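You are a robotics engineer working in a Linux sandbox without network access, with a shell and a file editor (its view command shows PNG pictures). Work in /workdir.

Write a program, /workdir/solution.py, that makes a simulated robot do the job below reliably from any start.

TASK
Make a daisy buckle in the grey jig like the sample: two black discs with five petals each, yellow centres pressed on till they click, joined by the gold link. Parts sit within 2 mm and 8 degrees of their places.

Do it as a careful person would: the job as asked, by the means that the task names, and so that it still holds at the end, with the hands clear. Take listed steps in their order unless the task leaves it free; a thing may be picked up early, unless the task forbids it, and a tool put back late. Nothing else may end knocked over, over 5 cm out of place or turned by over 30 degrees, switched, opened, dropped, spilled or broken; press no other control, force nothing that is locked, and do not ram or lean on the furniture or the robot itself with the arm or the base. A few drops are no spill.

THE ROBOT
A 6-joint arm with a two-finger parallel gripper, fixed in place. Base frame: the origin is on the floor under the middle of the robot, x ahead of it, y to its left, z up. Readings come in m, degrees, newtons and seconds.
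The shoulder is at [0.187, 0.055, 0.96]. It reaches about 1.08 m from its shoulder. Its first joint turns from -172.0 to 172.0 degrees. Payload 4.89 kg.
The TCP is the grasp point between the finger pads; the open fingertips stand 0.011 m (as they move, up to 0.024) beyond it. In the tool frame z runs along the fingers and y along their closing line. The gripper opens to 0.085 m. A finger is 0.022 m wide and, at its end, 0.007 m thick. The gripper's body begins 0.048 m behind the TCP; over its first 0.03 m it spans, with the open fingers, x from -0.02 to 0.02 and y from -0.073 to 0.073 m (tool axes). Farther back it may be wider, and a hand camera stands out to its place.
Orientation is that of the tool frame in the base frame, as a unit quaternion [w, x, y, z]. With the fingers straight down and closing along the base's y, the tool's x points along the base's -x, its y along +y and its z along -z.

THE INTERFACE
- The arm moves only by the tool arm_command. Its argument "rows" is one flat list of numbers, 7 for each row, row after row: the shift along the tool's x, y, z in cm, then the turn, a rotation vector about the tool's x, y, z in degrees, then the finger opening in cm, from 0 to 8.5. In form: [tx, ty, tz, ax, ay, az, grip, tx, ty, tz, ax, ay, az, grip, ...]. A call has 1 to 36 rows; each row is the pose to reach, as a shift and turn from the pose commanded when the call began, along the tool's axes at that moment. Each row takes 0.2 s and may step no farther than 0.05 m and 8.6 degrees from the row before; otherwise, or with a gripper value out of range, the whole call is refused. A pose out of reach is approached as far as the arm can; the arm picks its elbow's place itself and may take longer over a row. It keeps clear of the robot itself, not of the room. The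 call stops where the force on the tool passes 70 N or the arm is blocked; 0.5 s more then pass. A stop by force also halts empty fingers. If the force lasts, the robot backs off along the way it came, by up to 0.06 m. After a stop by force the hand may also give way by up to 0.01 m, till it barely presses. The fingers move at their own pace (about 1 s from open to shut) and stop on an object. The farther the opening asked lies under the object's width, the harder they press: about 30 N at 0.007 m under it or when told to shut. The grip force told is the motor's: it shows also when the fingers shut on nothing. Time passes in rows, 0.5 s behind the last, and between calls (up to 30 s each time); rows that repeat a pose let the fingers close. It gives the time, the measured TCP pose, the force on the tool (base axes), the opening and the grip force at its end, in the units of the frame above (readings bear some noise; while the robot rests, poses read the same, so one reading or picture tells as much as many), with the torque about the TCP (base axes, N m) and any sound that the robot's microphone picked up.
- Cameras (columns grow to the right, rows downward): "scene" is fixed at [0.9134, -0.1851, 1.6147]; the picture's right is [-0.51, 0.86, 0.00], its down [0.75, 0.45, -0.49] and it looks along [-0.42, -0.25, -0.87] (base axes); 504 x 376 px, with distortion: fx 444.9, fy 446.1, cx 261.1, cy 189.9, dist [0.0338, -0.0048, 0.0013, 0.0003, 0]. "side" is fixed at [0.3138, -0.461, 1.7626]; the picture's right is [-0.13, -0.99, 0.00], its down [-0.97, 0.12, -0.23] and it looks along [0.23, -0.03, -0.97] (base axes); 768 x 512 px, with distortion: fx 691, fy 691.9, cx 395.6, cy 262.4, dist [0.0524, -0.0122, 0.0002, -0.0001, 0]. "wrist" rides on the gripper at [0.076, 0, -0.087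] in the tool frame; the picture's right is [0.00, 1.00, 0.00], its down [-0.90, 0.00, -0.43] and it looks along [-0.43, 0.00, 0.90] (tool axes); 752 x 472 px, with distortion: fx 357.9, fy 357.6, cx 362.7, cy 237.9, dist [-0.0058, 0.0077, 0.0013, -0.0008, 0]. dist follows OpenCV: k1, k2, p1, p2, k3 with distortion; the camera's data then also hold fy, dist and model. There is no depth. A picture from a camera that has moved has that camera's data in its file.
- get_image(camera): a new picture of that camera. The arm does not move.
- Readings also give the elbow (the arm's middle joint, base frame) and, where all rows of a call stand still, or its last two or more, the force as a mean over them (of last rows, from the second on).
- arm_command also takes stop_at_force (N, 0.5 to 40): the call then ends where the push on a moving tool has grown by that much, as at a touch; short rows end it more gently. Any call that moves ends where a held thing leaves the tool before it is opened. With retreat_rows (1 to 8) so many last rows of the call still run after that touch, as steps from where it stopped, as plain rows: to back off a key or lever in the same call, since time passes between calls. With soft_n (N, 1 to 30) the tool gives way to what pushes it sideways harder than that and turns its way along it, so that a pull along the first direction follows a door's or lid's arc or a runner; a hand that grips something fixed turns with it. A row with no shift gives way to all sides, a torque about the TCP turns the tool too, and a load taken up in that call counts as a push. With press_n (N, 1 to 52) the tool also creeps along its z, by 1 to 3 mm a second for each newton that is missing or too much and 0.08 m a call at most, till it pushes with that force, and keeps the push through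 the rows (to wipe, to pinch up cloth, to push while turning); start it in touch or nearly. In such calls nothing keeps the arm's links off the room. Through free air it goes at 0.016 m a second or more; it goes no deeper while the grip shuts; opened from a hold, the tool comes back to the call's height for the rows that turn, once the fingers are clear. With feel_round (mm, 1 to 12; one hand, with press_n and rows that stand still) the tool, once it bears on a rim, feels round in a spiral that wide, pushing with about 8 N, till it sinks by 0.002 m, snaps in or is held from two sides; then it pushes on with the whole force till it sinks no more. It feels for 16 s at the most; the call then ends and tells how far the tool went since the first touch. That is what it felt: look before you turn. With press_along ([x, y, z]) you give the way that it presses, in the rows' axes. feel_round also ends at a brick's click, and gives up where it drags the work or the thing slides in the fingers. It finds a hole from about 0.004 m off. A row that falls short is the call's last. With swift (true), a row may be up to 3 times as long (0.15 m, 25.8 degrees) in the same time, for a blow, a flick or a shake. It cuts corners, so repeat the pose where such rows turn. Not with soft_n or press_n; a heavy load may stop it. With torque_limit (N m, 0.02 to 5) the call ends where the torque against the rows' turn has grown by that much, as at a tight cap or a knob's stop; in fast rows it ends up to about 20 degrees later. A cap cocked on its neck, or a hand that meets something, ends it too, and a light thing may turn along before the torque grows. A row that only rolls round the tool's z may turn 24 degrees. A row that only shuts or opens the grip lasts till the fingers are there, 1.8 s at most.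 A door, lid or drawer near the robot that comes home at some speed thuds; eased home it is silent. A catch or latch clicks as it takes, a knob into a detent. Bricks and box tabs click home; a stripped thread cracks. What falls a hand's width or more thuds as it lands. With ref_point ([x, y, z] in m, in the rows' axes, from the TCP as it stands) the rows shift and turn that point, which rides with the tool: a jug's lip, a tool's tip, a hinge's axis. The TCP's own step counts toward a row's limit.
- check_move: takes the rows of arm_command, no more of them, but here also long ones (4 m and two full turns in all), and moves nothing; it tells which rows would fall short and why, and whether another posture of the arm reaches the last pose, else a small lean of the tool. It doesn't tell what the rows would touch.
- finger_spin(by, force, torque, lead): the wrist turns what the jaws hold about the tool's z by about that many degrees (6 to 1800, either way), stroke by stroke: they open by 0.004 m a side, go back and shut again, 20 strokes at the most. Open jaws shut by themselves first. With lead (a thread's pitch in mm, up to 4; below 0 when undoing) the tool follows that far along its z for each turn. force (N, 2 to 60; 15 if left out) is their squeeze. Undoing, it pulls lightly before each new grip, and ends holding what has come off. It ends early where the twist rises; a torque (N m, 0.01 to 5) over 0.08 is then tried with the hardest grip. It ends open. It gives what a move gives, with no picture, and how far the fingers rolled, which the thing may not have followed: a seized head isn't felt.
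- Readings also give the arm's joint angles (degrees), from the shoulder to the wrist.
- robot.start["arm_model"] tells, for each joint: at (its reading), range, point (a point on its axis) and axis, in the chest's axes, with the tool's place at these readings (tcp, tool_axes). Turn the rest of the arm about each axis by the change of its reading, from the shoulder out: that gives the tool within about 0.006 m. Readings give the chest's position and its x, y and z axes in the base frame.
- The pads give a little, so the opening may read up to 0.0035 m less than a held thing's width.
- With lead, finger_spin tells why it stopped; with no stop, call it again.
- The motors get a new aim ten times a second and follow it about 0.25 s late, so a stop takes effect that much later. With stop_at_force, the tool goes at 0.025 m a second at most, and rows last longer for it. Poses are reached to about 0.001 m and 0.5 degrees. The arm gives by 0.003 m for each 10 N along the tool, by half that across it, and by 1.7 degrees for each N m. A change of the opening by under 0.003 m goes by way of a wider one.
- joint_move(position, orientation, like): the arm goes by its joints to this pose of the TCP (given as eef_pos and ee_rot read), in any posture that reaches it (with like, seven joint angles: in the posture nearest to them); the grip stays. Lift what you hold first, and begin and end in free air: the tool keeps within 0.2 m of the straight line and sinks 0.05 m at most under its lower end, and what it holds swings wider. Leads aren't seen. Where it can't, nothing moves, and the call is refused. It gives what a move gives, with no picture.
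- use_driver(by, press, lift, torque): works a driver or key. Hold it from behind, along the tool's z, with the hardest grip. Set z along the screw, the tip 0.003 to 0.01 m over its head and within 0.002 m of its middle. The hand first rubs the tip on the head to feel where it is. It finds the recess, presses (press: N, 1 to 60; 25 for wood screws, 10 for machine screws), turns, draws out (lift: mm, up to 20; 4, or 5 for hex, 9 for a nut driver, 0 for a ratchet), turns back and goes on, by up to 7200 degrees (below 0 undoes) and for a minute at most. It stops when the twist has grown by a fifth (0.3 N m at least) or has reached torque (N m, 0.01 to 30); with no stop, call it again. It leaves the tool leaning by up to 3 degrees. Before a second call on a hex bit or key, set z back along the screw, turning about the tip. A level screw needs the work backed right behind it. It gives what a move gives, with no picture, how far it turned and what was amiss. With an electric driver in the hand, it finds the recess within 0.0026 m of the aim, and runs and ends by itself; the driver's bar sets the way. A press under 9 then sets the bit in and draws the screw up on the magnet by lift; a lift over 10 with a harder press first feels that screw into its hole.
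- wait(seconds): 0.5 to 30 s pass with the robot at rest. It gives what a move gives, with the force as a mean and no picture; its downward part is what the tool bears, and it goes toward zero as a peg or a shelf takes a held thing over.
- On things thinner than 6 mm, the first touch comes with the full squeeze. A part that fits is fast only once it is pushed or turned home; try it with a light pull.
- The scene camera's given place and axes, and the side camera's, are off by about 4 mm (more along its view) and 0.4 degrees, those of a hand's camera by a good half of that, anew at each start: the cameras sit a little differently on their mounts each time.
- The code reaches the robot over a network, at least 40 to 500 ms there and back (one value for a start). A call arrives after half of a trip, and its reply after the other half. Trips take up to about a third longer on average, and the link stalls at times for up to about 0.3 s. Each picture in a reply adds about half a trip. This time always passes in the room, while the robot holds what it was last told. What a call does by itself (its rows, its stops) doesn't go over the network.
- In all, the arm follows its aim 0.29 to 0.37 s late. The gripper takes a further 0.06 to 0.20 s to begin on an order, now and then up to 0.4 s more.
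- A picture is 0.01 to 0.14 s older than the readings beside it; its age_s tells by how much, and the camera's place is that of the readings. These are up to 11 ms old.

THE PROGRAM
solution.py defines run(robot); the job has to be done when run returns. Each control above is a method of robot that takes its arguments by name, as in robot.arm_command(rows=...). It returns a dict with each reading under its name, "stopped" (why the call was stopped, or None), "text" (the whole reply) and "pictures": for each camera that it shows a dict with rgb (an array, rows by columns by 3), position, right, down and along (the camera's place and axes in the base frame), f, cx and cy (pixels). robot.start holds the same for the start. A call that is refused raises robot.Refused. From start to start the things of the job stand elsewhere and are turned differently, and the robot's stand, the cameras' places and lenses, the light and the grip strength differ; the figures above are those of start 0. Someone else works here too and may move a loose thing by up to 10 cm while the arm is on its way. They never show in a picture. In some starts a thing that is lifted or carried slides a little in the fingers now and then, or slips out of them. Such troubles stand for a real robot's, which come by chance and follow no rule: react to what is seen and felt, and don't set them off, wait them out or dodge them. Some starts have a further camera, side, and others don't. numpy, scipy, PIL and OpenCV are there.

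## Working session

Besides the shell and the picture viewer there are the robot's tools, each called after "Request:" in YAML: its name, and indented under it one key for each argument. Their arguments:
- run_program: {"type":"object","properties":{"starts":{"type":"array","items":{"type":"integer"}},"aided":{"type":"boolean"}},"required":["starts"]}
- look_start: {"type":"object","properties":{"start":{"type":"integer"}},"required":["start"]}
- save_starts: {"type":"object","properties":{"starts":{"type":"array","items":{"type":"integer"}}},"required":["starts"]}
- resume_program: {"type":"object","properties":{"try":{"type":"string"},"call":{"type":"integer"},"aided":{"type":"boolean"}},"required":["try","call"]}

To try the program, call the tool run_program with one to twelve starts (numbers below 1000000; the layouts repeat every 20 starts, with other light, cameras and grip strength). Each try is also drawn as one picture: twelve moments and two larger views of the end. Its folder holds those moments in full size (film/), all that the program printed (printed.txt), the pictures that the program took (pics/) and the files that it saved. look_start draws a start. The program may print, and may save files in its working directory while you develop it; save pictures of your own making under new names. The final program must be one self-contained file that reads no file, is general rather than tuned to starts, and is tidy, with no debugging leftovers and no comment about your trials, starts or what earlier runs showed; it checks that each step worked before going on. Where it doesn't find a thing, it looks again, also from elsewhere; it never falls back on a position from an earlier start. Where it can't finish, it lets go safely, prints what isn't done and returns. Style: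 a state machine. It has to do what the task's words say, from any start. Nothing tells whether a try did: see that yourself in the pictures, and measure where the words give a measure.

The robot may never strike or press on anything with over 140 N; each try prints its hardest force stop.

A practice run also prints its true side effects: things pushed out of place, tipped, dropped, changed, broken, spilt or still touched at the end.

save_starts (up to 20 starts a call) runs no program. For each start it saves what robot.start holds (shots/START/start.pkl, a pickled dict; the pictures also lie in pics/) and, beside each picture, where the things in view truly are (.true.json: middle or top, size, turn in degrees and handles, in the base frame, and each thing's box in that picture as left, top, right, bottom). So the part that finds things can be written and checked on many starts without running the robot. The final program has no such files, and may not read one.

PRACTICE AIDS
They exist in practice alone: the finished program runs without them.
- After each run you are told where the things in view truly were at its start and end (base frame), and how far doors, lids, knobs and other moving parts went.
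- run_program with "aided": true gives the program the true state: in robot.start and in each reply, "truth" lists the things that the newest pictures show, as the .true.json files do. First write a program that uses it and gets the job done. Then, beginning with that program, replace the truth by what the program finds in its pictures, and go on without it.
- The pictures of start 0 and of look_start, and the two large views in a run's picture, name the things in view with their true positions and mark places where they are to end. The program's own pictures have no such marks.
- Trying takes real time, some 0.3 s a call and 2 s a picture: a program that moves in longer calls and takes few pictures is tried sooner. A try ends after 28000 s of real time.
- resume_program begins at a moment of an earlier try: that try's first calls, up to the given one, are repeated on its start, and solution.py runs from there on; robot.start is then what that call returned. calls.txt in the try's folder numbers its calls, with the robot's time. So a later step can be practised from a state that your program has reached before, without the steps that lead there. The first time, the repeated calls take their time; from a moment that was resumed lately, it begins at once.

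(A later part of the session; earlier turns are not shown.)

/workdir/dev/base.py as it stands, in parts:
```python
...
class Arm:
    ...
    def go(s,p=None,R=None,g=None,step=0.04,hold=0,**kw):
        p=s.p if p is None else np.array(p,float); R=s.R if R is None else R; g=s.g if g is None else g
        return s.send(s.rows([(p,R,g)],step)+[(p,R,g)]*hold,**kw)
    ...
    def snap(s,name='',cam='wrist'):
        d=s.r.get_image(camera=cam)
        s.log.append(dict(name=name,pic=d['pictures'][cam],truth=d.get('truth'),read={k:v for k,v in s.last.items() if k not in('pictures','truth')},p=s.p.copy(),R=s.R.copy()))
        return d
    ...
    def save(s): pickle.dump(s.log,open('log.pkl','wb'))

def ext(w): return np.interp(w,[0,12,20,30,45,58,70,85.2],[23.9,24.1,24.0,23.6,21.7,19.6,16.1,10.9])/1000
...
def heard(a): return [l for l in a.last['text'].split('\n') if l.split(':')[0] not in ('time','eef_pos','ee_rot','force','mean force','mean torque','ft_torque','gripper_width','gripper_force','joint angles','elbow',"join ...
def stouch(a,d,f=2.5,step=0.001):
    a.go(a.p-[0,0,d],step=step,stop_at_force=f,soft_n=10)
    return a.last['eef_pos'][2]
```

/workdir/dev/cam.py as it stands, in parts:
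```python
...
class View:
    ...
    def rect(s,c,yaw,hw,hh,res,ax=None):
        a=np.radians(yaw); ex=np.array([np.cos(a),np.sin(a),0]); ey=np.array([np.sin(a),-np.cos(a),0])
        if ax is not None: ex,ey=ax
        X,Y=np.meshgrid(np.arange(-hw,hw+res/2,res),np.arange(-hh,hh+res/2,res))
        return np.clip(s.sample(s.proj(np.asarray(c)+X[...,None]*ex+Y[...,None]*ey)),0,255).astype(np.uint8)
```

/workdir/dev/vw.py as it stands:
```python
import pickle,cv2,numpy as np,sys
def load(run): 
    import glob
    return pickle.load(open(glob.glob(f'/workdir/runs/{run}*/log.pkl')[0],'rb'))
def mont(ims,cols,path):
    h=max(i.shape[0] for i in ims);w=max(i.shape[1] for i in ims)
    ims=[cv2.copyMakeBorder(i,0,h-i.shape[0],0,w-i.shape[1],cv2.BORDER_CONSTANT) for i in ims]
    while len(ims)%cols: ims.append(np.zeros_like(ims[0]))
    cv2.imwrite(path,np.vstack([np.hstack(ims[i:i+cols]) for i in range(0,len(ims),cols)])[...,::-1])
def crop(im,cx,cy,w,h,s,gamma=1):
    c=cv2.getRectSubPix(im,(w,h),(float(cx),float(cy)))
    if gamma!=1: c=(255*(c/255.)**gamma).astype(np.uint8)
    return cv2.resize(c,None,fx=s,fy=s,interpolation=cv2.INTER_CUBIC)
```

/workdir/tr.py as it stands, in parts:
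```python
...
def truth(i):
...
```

Request:
resume_program:
  try: "012_start20"
  call: 81
  aided: true

```text
start 20: the program ran to its end; ended at 117 s after 16 calls; force stops 0; side effects: none; picture: runs/013_start20/film.png
truly, at the start (base frame, m): black buckle disc middle [0.539, -0.584, 0.757], turned -16.0 degrees; white petal middle [0.517, -0.172, 0.761], turned 140.0 degrees; white petal middle [0.498, -0.246, 0.761], turned 128.0 degrees; white petal middle [0.505, -0.294, 0.761], turned 32.0 degrees; white petal middle [0.48, -0.4, 0.755], turned -38.0 degrees; white petal middle [0.549, -0.144, 0.761], turned 14.0 degrees; black buckle disc middle [0.636, -0.62, 0.757], turned -90.0 degrees; white petal middle [0.555, -0.192, 0.761], turned 10.0 degrees; white petal middle [0.585, -0.268, 0.761], turned 90.0 degrees; white petal middle [0.554, -0.378, 0.755], turned 41.0 degrees; white petal middle [0.695, -0.182, 0.755], turned 151.0 degrees; white petal middle [0.694, -0.229, 0.755], turned 90.0 degrees; gold link middle [0.477, -0.482, 0.754], turned 128.0 degrees; yellow daisy centre middle [0.707, -0.264, 0.756], turned 98.0 degrees; yellow daisy centre middle [0.628, -0.348, 0.756], turned -2.0 degrees; gift box lid middle [0.765, 0.025, 0.756], turned 76.0 degrees
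truly, at the end (base frame, m): black buckle disc middle [0.636, -0.422, 0.765], turned -90.0 degrees; white petal middle [0.517, -0.172, 0.761], turned 140.0 degrees; white petal middle [0.498, -0.246, 0.761], turned 128.0 degrees; white petal middle [0.505, -0.294, 0.761], turned 32.0 degrees; white petal middle [0.48, -0.4, 0.755], turned -38.0 degrees; white petal middle [0.549, -0.144, 0.761], turned 14.0 degrees; black buckle disc middle [0.636, -0.497, 0.765], turned 90.0 degrees; white petal middle [0.555, -0.192, 0.761], turned 10.0 degrees; white petal middle [0.585, -0.268, 0.761], turned 90.0 degrees; white petal middle [0.554, -0.378, 0.755], turned 41.0 degrees; white petal middle [0.695, -0.182, 0.755], turned 151.0 degrees; white petal middle [0.694, -0.229, 0.755], turned 90.0 degrees; gold link middle [0.636, -0.46, 0.767], turned 90.0 degrees; yellow daisy centre middle [0.707, -0.264, 0.756], turned 98.0 degrees; yellow daisy centre middle [0.636, -0.417, 0.773], turned -2.0 degrees; bead jar lid middle [0.75, -0.352, 0.816], turned 82.0 degrees
truly, parts that move: dial turns from 0 (shut) to 355 (open) degrees: 0 at the start, 0 to 0 on the way, 0 at the end
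STOP stopped in row 6: the force on the tool changed by as much as was aske
0.0005999999999999339 ["stopped in row 6: the force on the tool changed by as much as was asked; the commanded pose now lies on the row's line, as far along as the tool got"]
10 0.0004 [0.6353, -0.4167, 0.8033] [-0.5, 2.1, 8.5] []
20 0.0002 [0.6354, -0.4168, 0.8031] [-3.6, 4.3, 18.0] []
25 0.0001 [0.6354, -0.4168, 0.803] [-5.8, 5.8, 25.5] []
30 -0.0001 [0.6356, -0.4169, 0.8028] [-5.7, 6.7, 29.1] []
35 -0.0001 [0.6356, -0.4169, 0.8028] [-7.5, 7.0, 34.9] []
40 -0.0001 [0.6356, -0.417, 0.8028] [-8.3, 8.3, 39.4] []
45 -0.0002 [0.6356, -0.4169, 0.8027] [-7.9, 6.7, 42.8] []
52 -0.0002 [0.6357, -0.417, 0.8027] [-10.7, 10.7, 52.6] []
time: 116.2
eef_pos: [0.6357, -0.417, 0.8027]
ee_rot: [0.002, 0.708, 0.706, 0.001]
force: [-10.7, 10.7, 52.6]
mean force: [-10.61, 10.4, 51.05]
ft_torque: [0.26, 0.25, 0.0]
gripper_width: 0.0
gripper_force: 33.8
joint angles: [-46.8, 41.9, 0.0, 84.7, 126.7, 90.0, 43.3]
elbow: [0.2558, -0.2021, 1.274]
joints allow a turn about the tool's z of: [130.0, -210.0]
chest position: [-0.0012, 0.0009, 0.9598]
chest axes: [[1.0, 0.0, 0.0013], [0.0, 1.0, -0.001], [-0.0013, 0.001, 1.0]]
```

```bash
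cd /workdir; sed -n 14,50p runs/012_start20/calls.txt | tr '\n' ';'; ls runs/013_start20 runs/013_start20/film
```

```text
14 18.0 s arm_command;15 18.2 s get_image;16 18.4 s get_image;17 20.5 s joint_move;18 22.1 s arm_command;19 23.1 s joint_move;20 23.3 s get_image;21 24.7 s arm_command;22 25.6 s arm_command;23 25.7 s get_image;24 26.9 s joint_move;25 27.9 s joint_move;26 28.0 s get_image;27 30.6 s arm_command;28 30.8 s get_image;29 32.0 s arm_command;30 33.1 s arm_command;31 34.2 s arm_command;32 35.4 s arm_command;33 36.5 s arm_command;34 37.7 s arm_command;35 38.8 s arm_command;36 39.9 s arm_command;37 41.1 s arm_command;38 42.2 s arm_command;39 43.3 s arm_command;40 44.5 s arm_command;41 45.6 s arm_command;42 46.7 s arm_command;43 46.9 s get_image;44 49.5 s arm_command;45 50.4 s arm_command;46 50.6 s get_image;47 53.4 s joint_move;48 56.0 s arm_command;49 57.0 s joint_move;50 57.2 s get_image;runs/013_start20:
calls.txt
film
film.png
log.pkl
pics
printed.txt
solution.py

runs/013_start20/film:
00_0s.png
01_13s.png
02_23s.png
03_31s.png
04_42s.png
05_55s.png
06_69s.png
07_81s.png
08_92s.png
09_97s.png
10_108s.png
11_117s.png
```

View /workdir/runs/013_start20/film.png

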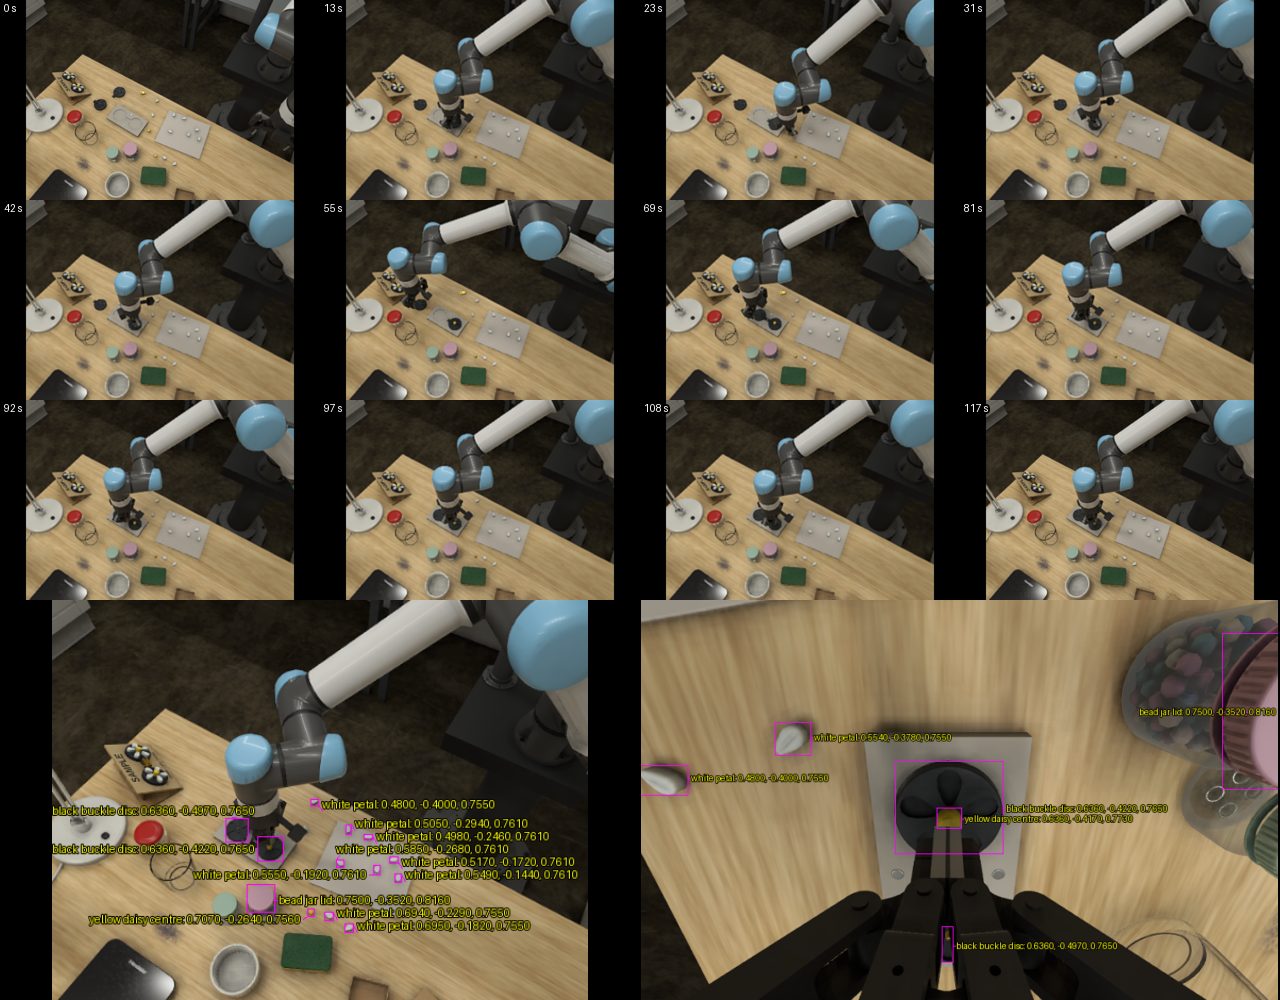

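```bash
cd /workdir; cat > dev/e9.py <<'E'
def run(robot):
    a=Arm(robot); a.g=0.7; z=0.7555+ext(13)
    print(stouch(a,0.012,3)-z); print(a.last['text']); print(a.last.keys())
    for f in (5,10,15,20,25):
        a.go(hold=5,press_n=f); print(f,round(a.last['eef_pos'][2]-z,4),a.last['eef_pos'],a.last['force'],heard(a))
        a.p=np.array(a.last['eef_pos'])
    a.go(a.p+Z*0.015,step=0.002); print(a.last['text']); d=a.snap('pull'); print([t for t in d['truth'] if 'petal' not in t['name']])
    a.save()
E
cat dev/base.py dev/e9.py > solution.py
```

```text
(no output)
```

Request:
resume_program:
  try: "012_start20"
  call: 25
  aided: true

```text
start 20: the program ran to its end; ended at 43 s after 8 calls; force stops 0; side effects: buckle centre is still touched; picture: runs/014_start20/film.png
truly, at the start (base frame, m): black buckle disc middle [0.539, -0.584, 0.757], turned -16.0 degrees; white petal middle [0.517, -0.172, 0.761], turned 140.0 degrees; white petal middle [0.498, -0.246, 0.761], turned 128.0 degrees; white petal middle [0.505, -0.294, 0.761], turned 32.0 degrees; white petal middle [0.48, -0.4, 0.755], turned -38.0 degrees; white petal middle [0.549, -0.144, 0.761], turned 14.0 degrees; black buckle disc middle [0.636, -0.62, 0.757], turned -90.0 degrees; white petal middle [0.555, -0.192, 0.761], turned 10.0 degrees; white petal middle [0.585, -0.268, 0.761], turned 90.0 degrees; white petal middle [0.554, -0.378, 0.755], turned 41.0 degrees; white petal middle [0.695, -0.182, 0.755], turned 151.0 degrees; white petal middle [0.694, -0.229, 0.755], turned 90.0 degrees; gold link middle [0.477, -0.482, 0.754], turned 128.0 degrees; yellow daisy centre middle [0.707, -0.264, 0.756], turned 98.0 degrees; yellow daisy centre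 middle [0.628, -0.348, 0.756], turned -2.0 degrees; gift box lid middle [0.765, 0.025, 0.756], turned 76.0 degrees
truly, at the end (base frame, m): black buckle disc middle [0.635, -0.422, 0.767], turned -90.0 degrees; white petal middle [0.517, -0.172, 0.761], turned 140.0 degrees; white petal middle [0.498, -0.246, 0.761], turned 128.0 degrees; white petal middle [0.505, -0.294, 0.761], turned 32.0 degrees; white petal middle [0.48, -0.4, 0.755], turned -38.0 degrees; white petal middle [0.549, -0.144, 0.761], turned 14.0 degrees; black buckle disc middle [0.636, -0.62, 0.757], turned -90.0 degrees; white petal middle [0.555, -0.192, 0.761], turned 10.0 degrees; white petal middle [0.585, -0.268, 0.761], turned 90.0 degrees; white petal middle [0.554, -0.378, 0.755], turned 41.0 degrees; white petal middle [0.695, -0.182, 0.755], turned 151.0 degrees; white petal middle [0.694, -0.229, 0.755], turned 90.0 degrees; gold link middle [0.477, -0.482, 0.754], turned 128.0 degrees; yellow daisy centre middle [0.707, -0.264, 0.756], turned 98.0 degrees; yellow daisy centre middle [0.636, -0.416, 0.775], turned -3.0 degrees; bead jar middle [0.75, -0.352, 0.784], turned 82.0 degrees
truly, parts that move: dial turns from 0 (shut) to 355 (open) degrees: 0 at the start, 0 to 0 on the way, 0 at the end
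as was ask
0.017112499999999975
time: 30.6
eef_pos: [0.6356, -0.4164, 0.7967]
ee_rot: [0.002, 0.26, 0.966, -0.001]
force: [0.1, 0.0, -0.3]
ft_torque: [0.02, -0.03, 0.02]
gripper_width: 0.0126
gripper_force: 29.0
joint angles: [-46.7, 42.1, 0.0, 85.2, 127.4, 90.0, -16.6]
elbow: [0.2628, -0.2034, 1.2757]
joints allow a turn about the tool's z of: [190.0, -150.0]
chest position: [0.0002, -0.0002, 0.9599]
chest axes: [[1.0, 0.0, 0.0], [0.0, 1.0, 0.0], [0.0, 0.0, 1.0]]
heard: snap
stopped in row 10: the force on the tool changed by as much as was asked; the commanded pose now lies on the row's line, as far along as the tool got
dict_keys(['stopped', 'text', 'time', 'eef_pos', 'ee_rot', 'force', 'ft_torque', 'gripper_width', 'gripper_force', 'joint angles', 'elbow', "joints allow a turn about the tool's z of", 'chest position', 'chest axes', 'heard', 'stopped in row 10', 'truth', 'pictures'])
5 0.0169 [0.6357, -0.4166, 0.7965] [-2.1, 1.3, 6.6] []
10 0.0169 [0.6357, -0.4167, 0.7965] [-2.9, 2.2, 9.2] []
15 0.0168 [0.6357, -0.4169, 0.7964] [-3.5, 2.1, 14.7] []
20 0.0165 [0.6357, -0.4169, 0.7961] [-3.8, 3.7, 19.9] []
25 0.0164 [0.6357, -0.417, 0.796] [-4.7, 5.0, 24.1] []
time: 42.7
eef_pos: [0.6353, -0.4163, 0.7982]
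ee_rot: [0.001, 0.26, 0.966, -0.001]
force: [0.1, -1.0, -0.1]
ft_torque: [0.0, -0.01, 0.01]
gripper_width: 0.0126
gripper_force: 29.4
joint angles: [-46.8, 41.9, 0.0, 85.2, 127.3, 90.0, -16.6]
elbow: [0.2586, -0.2001, 1.2778]
joints allow a turn about the tool's z of: [190.0, -150.0]
chest position: [0.0002, -0.0002, 0.9599]
chest axes: [[1.0, 0.0, 0.0], [0.0, 1.0, 0.0], [0.0, 0.0, 1.0]]
[{'name': 'black buckle disc', 'centre': [0.635, -0.422, 0.767], 'size': [0.069, 0.058, 0.014], 'yaw': -90.0, 'tilt': 1, 'foot_top_z': [0.759, 0.775]}, {'name': 'black buckle disc', 'centre': [0.636, -0.62, 0.757], 'size': [0.069, 0.058, 0.014], 'yaw': -90.0, 'tilt': 0, 'foot_top_z': [0.75, 0.764]}, {'name': 'gold link', 'centre': [0.477, -0.482, 0.754], 'size': [0.026, 0.013, 0.009], 'yaw': 128.0, 'tilt': 0, 'foot_top_z': [0.75, 0.759]}, {'name': 'yellow daisy centre', 'centre': [0.707, -0.264, 0.756], 'size': [0.013, 0.013, 0.012], 'yaw': 98.0, 'tilt': 0, 'foot_top_z': [0.75, 0.762]}, {'name': 'yellow daisy centre', 'centre': [0.636, -0.416, 0.775], 'size': [0.013, 0.013, 0.012], 'yaw': -3.0, 'tilt': 1, 'foot_top_z': [0.769, 0.782]}, {'name': 'bead jar', 'centre': [0.75, -0.352, 0.784], 'size': [0.06, 0.06, 0.068], 'yaw': 82.0, 'tilt': 0, 'foot_top_z': [0.75, 0.818]}]
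```

```bash
cd /workdir; cat > /tmp/m.py <<'E'
import sys; sys.path.insert(0,'/workdir/dev')
from vw import *
from geo import *
for r in ('004','005'):
    L=load(r); print([(i,e['name']) for i,e in enumerate(L)])
ims=[]
for r in ('004','005'):
  for e in load(r):
    if 'pet' in e['name'] or 'flip' in e['name'] or 'side' in e['name'] or 'cen' in e['name']:
        ims.append(crop(np.asarray(e['pic']['rgb']),363,238,100,100,3))
print(len(ims))
mont(ims,6,'/workdir/v/a.png')
E
python3 /tmp/m.py; cat dev/e2.py | head -40
```

```text
[(0, 'over'), (1, 'disc_0_25'), (2, 'disc_0_0'), (3, 'disc_-90_0'), (4, 'disc_-90_25'), (5, 'link_0_25'), (6, 'link_0_0'), (7, 'link_-90_0'), (8, 'link_-90_25'), (9, 'petal_0_25'), (10, 'petal_0_0'), (11, 'petal_-90_0'), (12, 'petal_-90_25'), (13, 'centre_0_25'), (14, 'centre_0_0'), (15, 'centre_-90_0'), (16, 'centre_-90_25'), (17, 'jig_0_25'), (18, 'jig_0_0'), (19, 'jig_-90_0'), (20, 'jig_-90_25'), (21, 'sample'), (22, 'sample')]
[(0, 'white petal_180_0_25'), (1, 'white petal_180_0_0'), (2, 'white petal_180_0_-25'), (3, 'white petal_180_-90_-25'), (4, 'white petal_180_-90_25'), (5, 'white petal_180_70_-25'), (6, 'white petal_90_0_25'), (7, 'white petal_90_0_0'), (8, 'white petal_90_0_-25'), (9, 'white petal_90_-90_-25'), (10, 'white petal_90_-90_25'), (11, 'white petal_90_70_-25'), (12, 'yellow daisy centre_90_0_25'), (13, 'yellow daisy centre_90_0_0'), (14, 'yellow daisy centre_90_0_-25'), (15, 'yellow daisy centre_90_-90_-25'), (16, 'yellow daisy centre_90_-90_25'), (17, 'yellow daisy centre_90_70_-25'), (18, 'sample'), (19, 'sample'), (20, 'jig')]
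26
def run(robot):
    a=Arm(robot)
    T=robot.start['truth']
    a.go([0.55,-0.3,0.9],down(0)); print(a.err())
    for i in range(4):
        a.last=robot.wait(seconds=0.5); print('w',a.err(),a.last['force'])
    for i in range(6):
        a.go(a.p+[0.0002,0,0]); print('x',a.err())
    for i in range(6):
        a.go(a.p+[-0.0002,0,0]); print('-x',a.err())
    for i in range(3):
        a.go(a.p+[0,0,-0.01]); print('-z',a.err())
    for i in range(3):
        a.go(a.p+[0,0.01,0]); print('y',a.err())
    for t in T:
        if t['tilt']:
            pt=t['centre']
            a.go([a.p[0],a.p[1],0.85])
            for yaw,pitch,dist in [(0,25,0.155),(0,0,0.155),(0,-25,0.15),(-90,-25,0.15),(-90,25,0.155),(70,-25,0.15)]:
                a.go(a.p+[0,0,0.02])
                a.look(pt,yaw,pitch,dist,f"{t['name']}_{t['tilt']}_{yaw}_{pitch}")
    a.go([0.55,-0.45,0.9],down(-40))
    a.look([0.62,-0.79,0.79],-50,-10,0.22,'sample')
    a.look([0.62,-0.79,0.79],-50,-30,0.2,'sample')
    a.go([0.55,-0.45,0.9],down(0))
    for t in T:
        if 'disc' in t['name'] and t['centre'][0]<0.6: 
            a.look(t['centre'],-20,-30,0.18,'disc'); a.look(t['centre'],-20,-45,0.2,'disc')
    a.go([0.55,-0.45,0.9],down(0))
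    a.look([0.63,-0.46,0.757],0,-40,0.2,'jig')
    a.go([0.55,-0.45,0.9],down(0))
    a.save()
```

View /workdir/v/a.png

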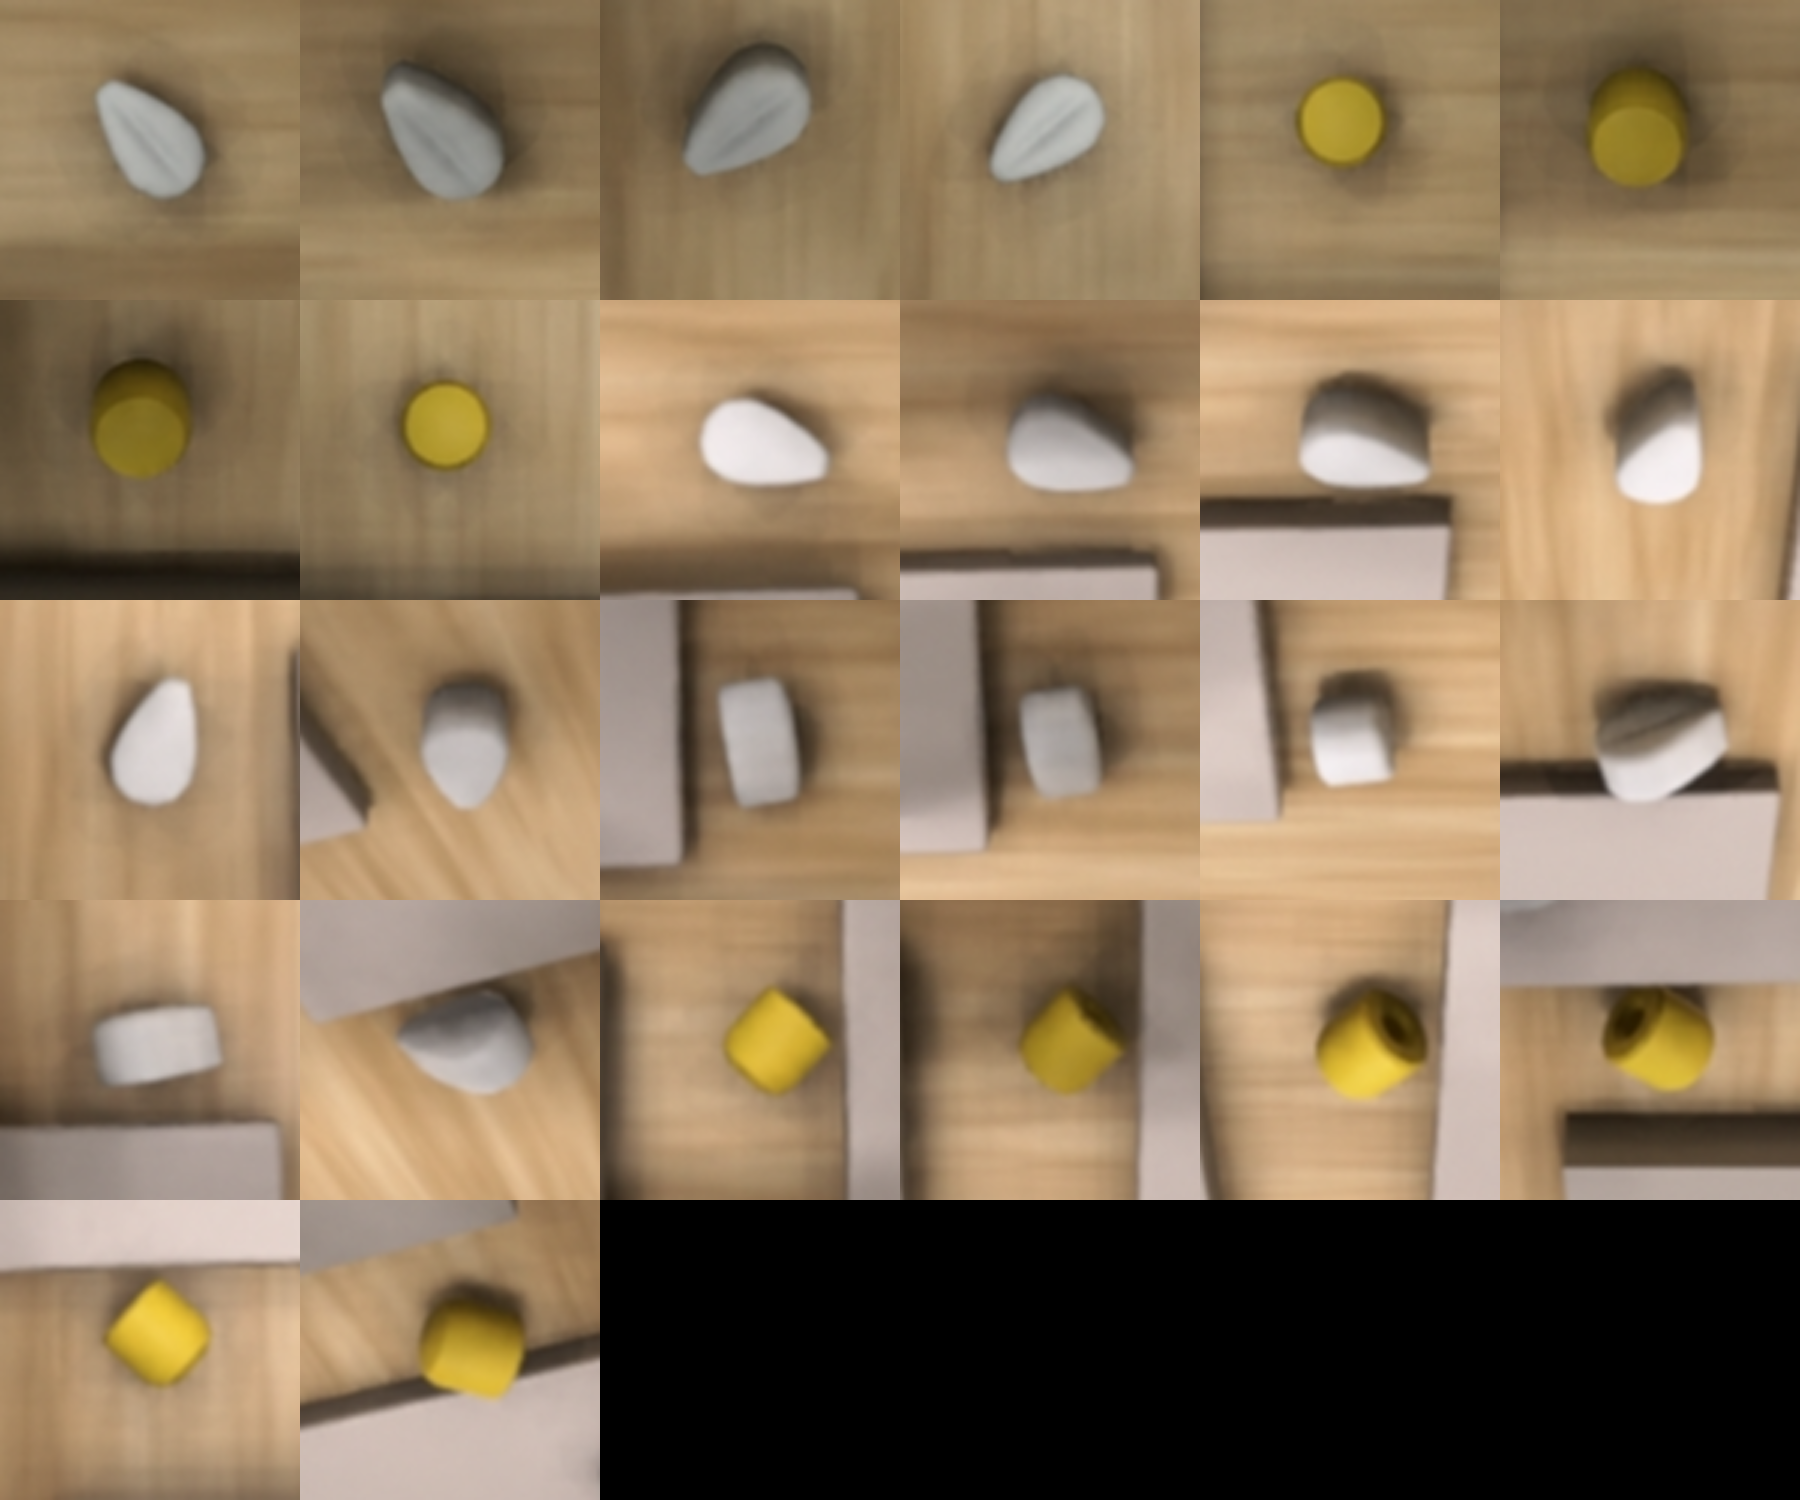

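```bash
cd /workdir; df -h . | tail -1; du -sh runs; ls runs/012_start0/pics | head -5; cat runs/012_start0/pics/$(ls runs/012_start0/pics | grep json | tail -1); cat > /tmp/m.py <<'E'
import pickle,cv2,numpy as np,sys
sys.path.insert(0,'dev')
from vw import *; from cam import *
ims=[]
for i in range(20):
    s=pickle.load(open(f'shots/{i}/start.pkl','rb')); v=View(s['pictures']['scene'])
    im=v.rect([0.72,-0.35,0.75],-90,0.72,0.46,0.0036); im=im.copy(); cv2.putText(im,str(i),(5,20),0,0.7,(255,0,0),2)
    ims.append(im)
mont(ims,4,'v/a.png')
E
python3 /tmp/m.py
```

```text
/dev/vda        252G  1.8G   80G   3% /
337M	runs
000_scene.json
000_scene.png
000_side.json
000_side.png
000_wrist.json
{"position": [0.5858, -0.4324, 0.8987], "right": [-0.3082, 0.9514, -0.0044], "down": [0.8592, 0.2804, 0.4282], "along": [0.4086, 0.1281, -0.9037], "f": 357.9, "cx": 362.7, "cy": 237.9, "fy": 357.6, "dist": [-0.0058, 0.0077, 0.0013, -0.0008, 0], "model": "radial", "age_s": 0.048}
```

View /workdir/v/a.png

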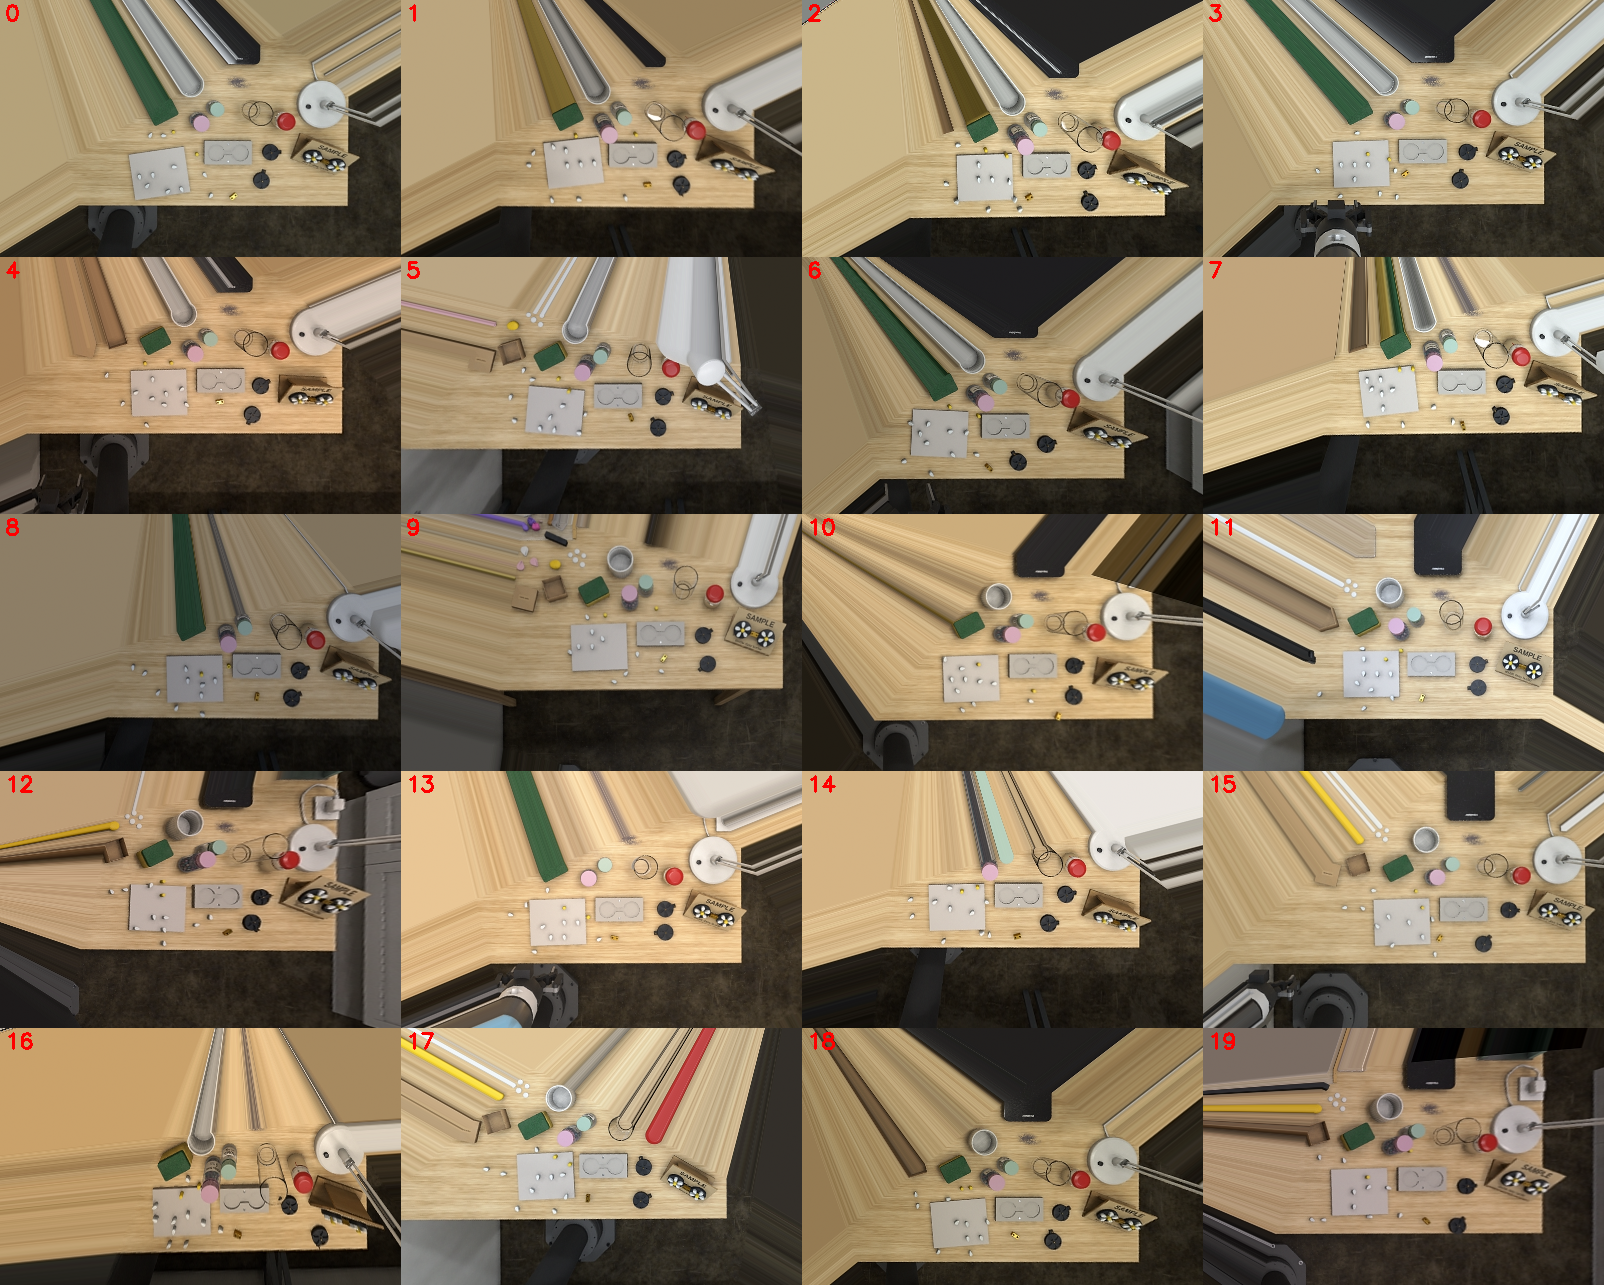

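```bash
mkdir -p /workdir/src; cd /workdir; cat > /tmp/j.py <<'E'
import pickle,cv2,numpy as np,sys,json
sys.path.insert(0,'dev'); sys.path.insert(0,'.')
from vw import *; from cam import *; from tr import truth
def findjig(v):
    res=0.003; c=np.array([0.65,-0.35,0.761])
    im=v.rect(c,0,0.35,0.45,res).astype(np.float32)+4
    w=np.log(im[...,0]/im[...,2]); br=im[...,1]>60
    wood=np.percentile(w[br],65)
    g=((w<wood-0.25)&br).astype(np.float32)
    best=(-1,)
    X,Y=np.meshgrid(np.arange(-40,41)*3.,-np.arange(-40,41)*3.)
    for a in range(0,180,3):
        s,t=np.cos(np.radians(a)),np.sin(np.radians(a))
        d=np.maximum(abs(X*s+Y*t)-85,abs(-X*t+Y*s)-42)
        k=(d<0)/(d<0).sum()-((d>3)&(d<12))/((d>3)&(d<12)).sum()
        m=cv2.filter2D(g,-1,k.astype(np.float32)); _,mx,_,(i,j)=cv2.minMaxLoc(m)
        best=max(best,(mx,c[0]-0.35+i*res,c[1]+0.45-j*res,a))
    return best
out={}
for i in range(20):
    s=pickle.load(open(f'shots/{i}/start.pkl','rb')); v=View(s['pictures']['scene'])
    b=findjig(v); J=np.array(b[1:3]); out[i]=b[1:]
    T=truth(i); rr=lambda p:np.hypot(p[0]-.06,p[1])
    P=J-0.043*np.array([np.cos(np.radians(b[3])),np.sin(np.radians(b[3]))])
    rng=lambda n:(lambda a:(np.round(1000*(a.min(0)-J)).astype(int).tolist(),np.round(1000*(a.max(0)-J)).astype(int).tolist(),round(max(map(rr,a)),3)))(np.array([t['centre'][:2] for t in T if t['name']==n]))
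    print(i,np.round(b,3),'pocket r',round(rr(P),3),'pet',rng('white petal'),'cen',rng('yellow daisy centre'),'disc',rng('black buckle disc'),min(t['foot_top_z'][0] for t in T if 'disc' in t['name']))
E
python3 /tmp/j.py | sed 's/np.float64//g'
```

```text
0 [ 0.963  0.636 -0.446 90.   ] pocket r 0.756 pet ([-156, 46], [59, 302], (0.674)) cen ([-8, 98], [71, 182], (0.699)) disc ([-97, -174], [0, -138], (0.846)) 0.75
1 [ 0.912  0.633 -0.458 90.   ] pocket r 0.761 pet ([-162, 22], [32, 369], (0.636)) cen ([68, -13], [74, 201], (0.8)) disc ([-112, -178], [-13, -162], (0.835)) 0.75
2 [ 0.883  0.594 -0.5   90.   ] pocket r 0.762 pet ([-169, 84], [64, 349], (0.628)) cen ([30, 135], [46, 208], (0.672)) disc ([-142, -166], [-29, -161], (0.832)) 0.75
3 [ 0.981  0.639 -0.416 90.   ] pocket r 0.739 pet ([-168, 100], [62, 382], (0.664)) cen ([-31, 127], [-12, 203], (0.62)) disc ([-104, -159], [-7, -129], (0.811)) 0.75
4 [ 0.979  0.741 -0.419 90.   ] pocket r 0.823 pet ([-167, 133], [14, 416], (0.701)) cen ([56, 185], [57, 279], (0.774)) disc ([-135, -139], [-24, -103], (0.862)) 0.75
5 [ 0.976  0.69  -0.41  90.   ] pocket r 0.776 pet ([-133, 118], [85, 384], (0.719)) cen ([14, 174], [55, 213], (0.713)) disc ([-116, -165], [-9, -139], (0.846)) 0.75
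6 [ 0.966  0.579 -0.356 90.   ] pocket r 0.655 pet ([-166, 98], [16, 357], (0.549)) cen ([41, 92], [74, 195], (0.619)) disc ([-119, -158], [-60, -50], (0.689)) 0.75
7 [ 0.906  0.741 -0.557 93.   ] pocket r 0.909 pet ([-159, 29], [8, 335], (0.748)) cen ([44, 172], [45, 219], (0.822)) disc ([-130, -164], [-18, -143], (0.979)) 0.75
8 [ 0.965  0.642 -0.551 90.   ] pocket r 0.832 pet ([-183, 138], [-16, 430], (0.667)) cen ([-35, 90], [-8, 186], (0.736)) disc ([-121, -167], [-24, -140], (0.909)) 0.75
9 [ 0.975  0.747 -0.56  90.   ] pocket r 0.914 pet ([-181, -3], [50, 325], (0.795)) cen ([56, 15], [80, 198], (0.941)) disc ([-122, -164], [-14, -157], (0.983)) 0.75
10 [ 0.967  0.636 -0.452 90.   ] pocket r 0.759 pet ([-158, -1], [26, 308], (0.637)) cen ([-91, -12], [6, 188], (0.671)) disc ([-108, -164], [-1, -155], (0.843)) 0.75
11 [ 0.969  0.639 -0.452 90.   ] pocket r 0.762 pet ([-162, 132], [52, 393], (0.666)) cen ([13, 100], [45, 154], (0.716)) disc ([-87, -178], [-2, -171], (0.854)) 0.75
12 [ 0.954  0.729 -0.398 90.   ] pocket r 0.801 pet ([-164, 13], [43, 368], (0.731)) cen ([8, 184], [58, 189], (0.758)) disc ([-91, -176], [5, -142], (0.885)) 0.75
13 [ 0.96   0.684 -0.41  90.   ] pocket r 0.771 pet ([-149, 72], [70, 389], (0.711)) cen ([-26, 110], [8, 196], (0.669)) disc ([-82, -170], [3, -159], (0.854)) 0.75
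14 [ 0.968  0.741 -0.407 90.   ] pocket r 0.816 pet ([-172, 101], [23, 384], (0.723)) cen ([10, 144], [25, 199], (0.753)) disc ([-108, -178], [-4, -116], (0.895)) 0.75
15 [ 0.981  0.684 -0.563 90.   ] pocket r 0.87 pet ([-160, 106], [69, 429], (0.741)) cen ([8, 151], [67, 173], (0.793)) disc ([-119, -165], [-3, -72], (0.957)) 0.75
16 [ 0.918  0.579 -0.509 90.   ] pocket r 0.758 pet ([-152, 82], [76, 309], (0.672)) cen ([30, 158], [54, 217], (0.672)) disc ([-135, -267], [-19, -156], (0.866)) 0.75
17 [ 0.971  0.69  -0.359 90.   ] pocket r 0.747 pet ([-167, 131], [53, 418], (0.694)) cen ([2, 117], [29, 168], (0.686)) disc ([-127, -142], [-7, -139], (0.799)) 0.75
18 [ 0.971  0.534 -0.404 90.   ] pocket r 0.652 pet ([-158, 110], [53, 365], (0.534)) cen ([74, 168], [77, 200], (0.599)) disc ([-109, -163], [-10, -129], (0.733)) 0.75
19 [ 0.972  0.639 -0.407 90.   ] pocket r 0.733 pet ([-149, 74], [73, 386], (0.656)) cen ([3, 38], [97, 193], (0.77)) disc ([-167, -169], [-29, -136], (0.796)) 0.75
```

```bash
cd /workdir; python3 - <<'E'
import pickle
s=pickle.load(open('/workdir/shots/0/start.pkl','rb'))
for k,v in s['arm_model'].items(): print(k,v)
E
cat > src/p1_base.py <<'E'
"""Assemble the daisy buckle in the grey jig.

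Lengths are millimetres and angles are degrees, in the robot's base frame.
The state machine is the class Job at the end of the file.
"""
from dataclasses import dataclass

import cv2
import numpy as np
from scipy.optimize import least_squares
from scipy.spatial.transform import Rotation

# ---------------------------------------------------------------- geometry

TABLE = 750.0
UP = np.array([0.0, 0.0, 1.0])


def rot(axis, angle):
    return Rotation.from_euler(axis, angle, degrees=True).as_matrix()


def turn(vector):
    """Rotation matrix of a rotation vector."""
    return cv2.Rodrigues(np.radians(np.asarray(vector, float)))[0]


def angle_between(a, b):
    """Angle of the rotation that takes orientation a to orientation b."""
    return float(np.degrees(np.arccos(np.clip((np.trace(a.T @ b) - 1) / 2, -1, 1))))


def heading(angle):
    return np.array([np.cos(np.radians(angle)), np.sin(np.radians(angle)), 0.0])


def bearing(vector):
    return float(np.degrees(np.arctan2(vector[1], vector[0])))


def wrap(angle):
    return (angle + 180.0) % 360.0 - 180.0


def at_height(point, z):
    return np.array([point[0], point[1], z])


def spacing(a, b):
    """Horizontal distance."""
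    return float(np.hypot(a[0] - b[0], a[1] - b[1]))


@dataclass
class Pose:
    p: np.ndarray
    R: np.ndarray

    @staticmethod
    def level(point, yaw):
        return Pose(np.array(point, float), rot("z", yaw))

    def __call__(self, points):
        return np.asarray(points, float) @ self.R.T + self.p

    def __matmul__(self, other):
        return Pose(self(other.p), self.R @ other.R)

    def inverse(self):
        return Pose(-self.R.T @ self.p, self.R.T)

    def shifted(self, shift):
        return Pose(self.p + shift, self.R)

    @property
    def yaw(self):
        return bearing(self.R[:, 0])

    @property
    def tilt(self):
        return float(np.degrees(np.arccos(np.clip(self.R[2, 2], -1, 1))))


def hand_down(yaw, lean=0.0):
    """Tool orientation with the fingers down and the camera facing along yaw.

    A positive lean lowers the camera's side of the hand."""
    return rot("z", yaw) @ np.diag([-1.0, 1.0, -1.0]) @ rot("y", lean)


# ---------------------------------------------------------------- the arm

CAMERA_AT = np.array([76.0, 0.0, -87.0])
CAMERA_ALONG = np.array([-0.43, 0.0, 0.9029])
FINGER_HALF_WIDTH = 11.0
FINGER_THICKNESS = 7.0


def finger_reach(opening):
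    """How far the fingertips stand beyond the TCP."""
    return float(np.interp(opening, [0, 20, 30, 45, 58, 70, 85],
                           [24.0, 24.0, 23.6, 21.7, 19.6, 16.1, 10.9]))


class Kinematics:
    """Tells which tool poses the arm can take in its present posture."""

    def __init__(self, start):
        model = start["arm_model"]
        chest = Pose(1000 * np.array(start["chest position"]), np.array(start["chest axes"]).T)
        self.used = [i for i, axis in enumerate(model["axis"]) if np.linalg.norm(axis) > 0.5]
        self.zero = np.array(model["at"])[self.used]
        self.limits = np.array(model["range"])[self.used] + [3.0, -3.0]
        self.points = chest(1000 * np.array(model["point"])[self.used])
        axes = np.array(model["axis"])[self.used] @ chest.R.T
        self.axes = axes / np.linalg.norm(axes, axis=1)[:, None]
        self.tool = chest @ Pose(1000 * np.array(model["tcp"]), np.array(model["tool_axes"]).T)

    def forward(self, joints):
        """The tool's pose and its Jacobian."""
        link = Pose(np.zeros(3), np.eye(3))
        points, axes = [], []
        for point, axis, angle in zip(self.points, self.axes, joints - self.zero):
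            points.append(link(point))
            axes.append(link.R @ axis)
            R = turn(axis * angle)
            link = link @ Pose(point - R @ point, R)
        tool = link @ self.tool
        axes = np.array(axes)
        return tool, np.vstack([np.cross(axes, tool.p - points).T, 300 * axes.T])

    def solve(self, goal):
        """Joint angles for the pose, or None where it is out of comfortable reach."""
        joints = self.zero.copy()
        joints[0] += wrap(bearing(goal.p - self.points[0]) - bearing(self.tool.p - self.points[0]))
        for _ in range(40):
            tool, jacobian = self.forward(joints)
            error = np.r_[goal.p - tool.p, 300 * Rotation.from_matrix(goal.R @ tool.R.T).as_rotvec()]
            if np.linalg.norm(error) < 0.1:
                joints[5] = wrap(joints[5])
                inside = np.all((joints > self.limits[:, 0]) & (joints < self.limits[:, 1]))
                return joints if inside and joints[2] > 14 else None
            step = np.degrees(np.linalg.solve(jacobian.T @ jacobian + 10 * np.eye(6), jacobian.T @ error))
            joints = joints + step * min(1.0, 25 / np.abs(step).max())
        return None
E
cat > /tmp/k.py <<'E'
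import sys,pickle,time; sys.path.insert(0,'/workdir/src')
from p1_base import *
for i in (0,3,5,11):
    s=pickle.load(open(f'/workdir/shots/{i}/start.pkl','rb')); K=Kinematics(s); print(K.zero,K.limits.T.tolist() if i==0 else '')
    t=time.time()
    for r in (400,700,900,915,920,925,930):
        print(r,[None if (q:=K.solve(Pose(np.array([60+r*.75,-r*.6614,790]),hand_down(y,l)))) is None else np.round(q).astype(int).tolist() for y,l in ((-41,0),(-41,-60),(120,0),(170,0))])
    print(time.time()-t)
    if i==3: break
E
python3 /tmp/k.py
```

```text
at [-66.6, -8.97, 0.0, 115.69, 106.72, 90.0, -66.62]
range [[-170.0, 170.0], [-95.0, 112.0], [0.0, 0.0], [2.0, 164.0], [-66.0, 273.0], [-170.0, 170.0], [-175.0, 175.0]]
point [[0.06, 0.0, 0.0], [0.1867, 0.0548, 0.0], [0.1867, 0.0548, 0.0], [0.0401, 0.0636, 0.4198], [0.1892, -0.281, 0.307], [0.3058, -0.2306, 0.307], [0.3455, -0.3223, 0.207]]
axis [[0.0, 0.0, 1.0], [0.9178, 0.3971, 0.0], [0.0, 0.0, 0.0], [0.9178, 0.3971, 0.0], [-0.9178, -0.3971, 0.0], [-0.3971, 0.9178, -0.0001], [0.0, -0.0001, -1.0]]
slides [False, False, False, False, False, False, False]
tcp [0.3454, -0.3223, 0.065]
tool_axes [[-1.0, -0.0003, 0.0], [-0.0003, 1.0, -0.0001], [0.0, -0.0001, -1.0]]
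[-66.6   -8.97 115.69 106.72  90.   -66.62] [[-167.0, -92.0, 5.0, -63.0, -167.0, -172.0], [167.0, 109.0, 161.0, 270.0, 167.0, 172.0]]
400 [[-61, 12, 139, 151, 90, -20], None, None, [-61, 12, 139, 151, 90, 129]]
700 [[-52, 42, 87, 129, 90, -11], [-57, 54, 115, 228, 76, -8], None, [-52, 42, 87, 129, 90, 138]]
900 [[-50, 72, 28, 99, 90, -9], [-53, 66, 77, 202, 80, -6], [-50, 71, 28, 99, 90, -170], [-50, 71, 28, 99, 90, 140]]
915 [[-50, 77, 17, 94, 90, -9], [-53, 67, 73, 200, 80, -6], [-50, 77, 17, 94, 90, -170], [-50, 77, 17, 94, 90, 140]]
920 [None, [-52, 67, 72, 199, 80, -6], None, None]
925 [None, [-52, 68, 71, 198, 80, -6], None, None]
930 [None, [-52, 68, 70, 198, 80, -6], None, None]
0.2605583667755127
[-23.85   5.66  92.6   98.27  89.99 -23.88] 
400 [[-61, 12, 139, 151, 90, -20], None, None, [-61, 12, 139, 151, 90, 129]]
700 [[-52, 42, 87, 129, 90, -11], [-57, 54, 115, 228, 76, -8], None, [-52, 42, 87, 129, 90, 138]]
900 [[-50, 72, 28, 99, 90, -9], [-53, 66, 77, 202, 80, -6], [-50, 72, 28, 99, 90, -170], [-50, 72, 28, 99, 90, 140]]
915 [[-50, 77, 17, 94, 90, -9], [-52, 67, 73, 200, 80, -6], [-50, 77, 17, 94, 90, -170], [-50, 77, 17, 94, 90, 140]]
920 [None, [-52, 67, 72, 199, 80, -6], None, None]
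925 [None, [-52, 68, 71, 198, 80, -6], None, None]
930 [None, [-52, 68, 70, 198, 80, -6], None, None]
0.4739878177642822
```

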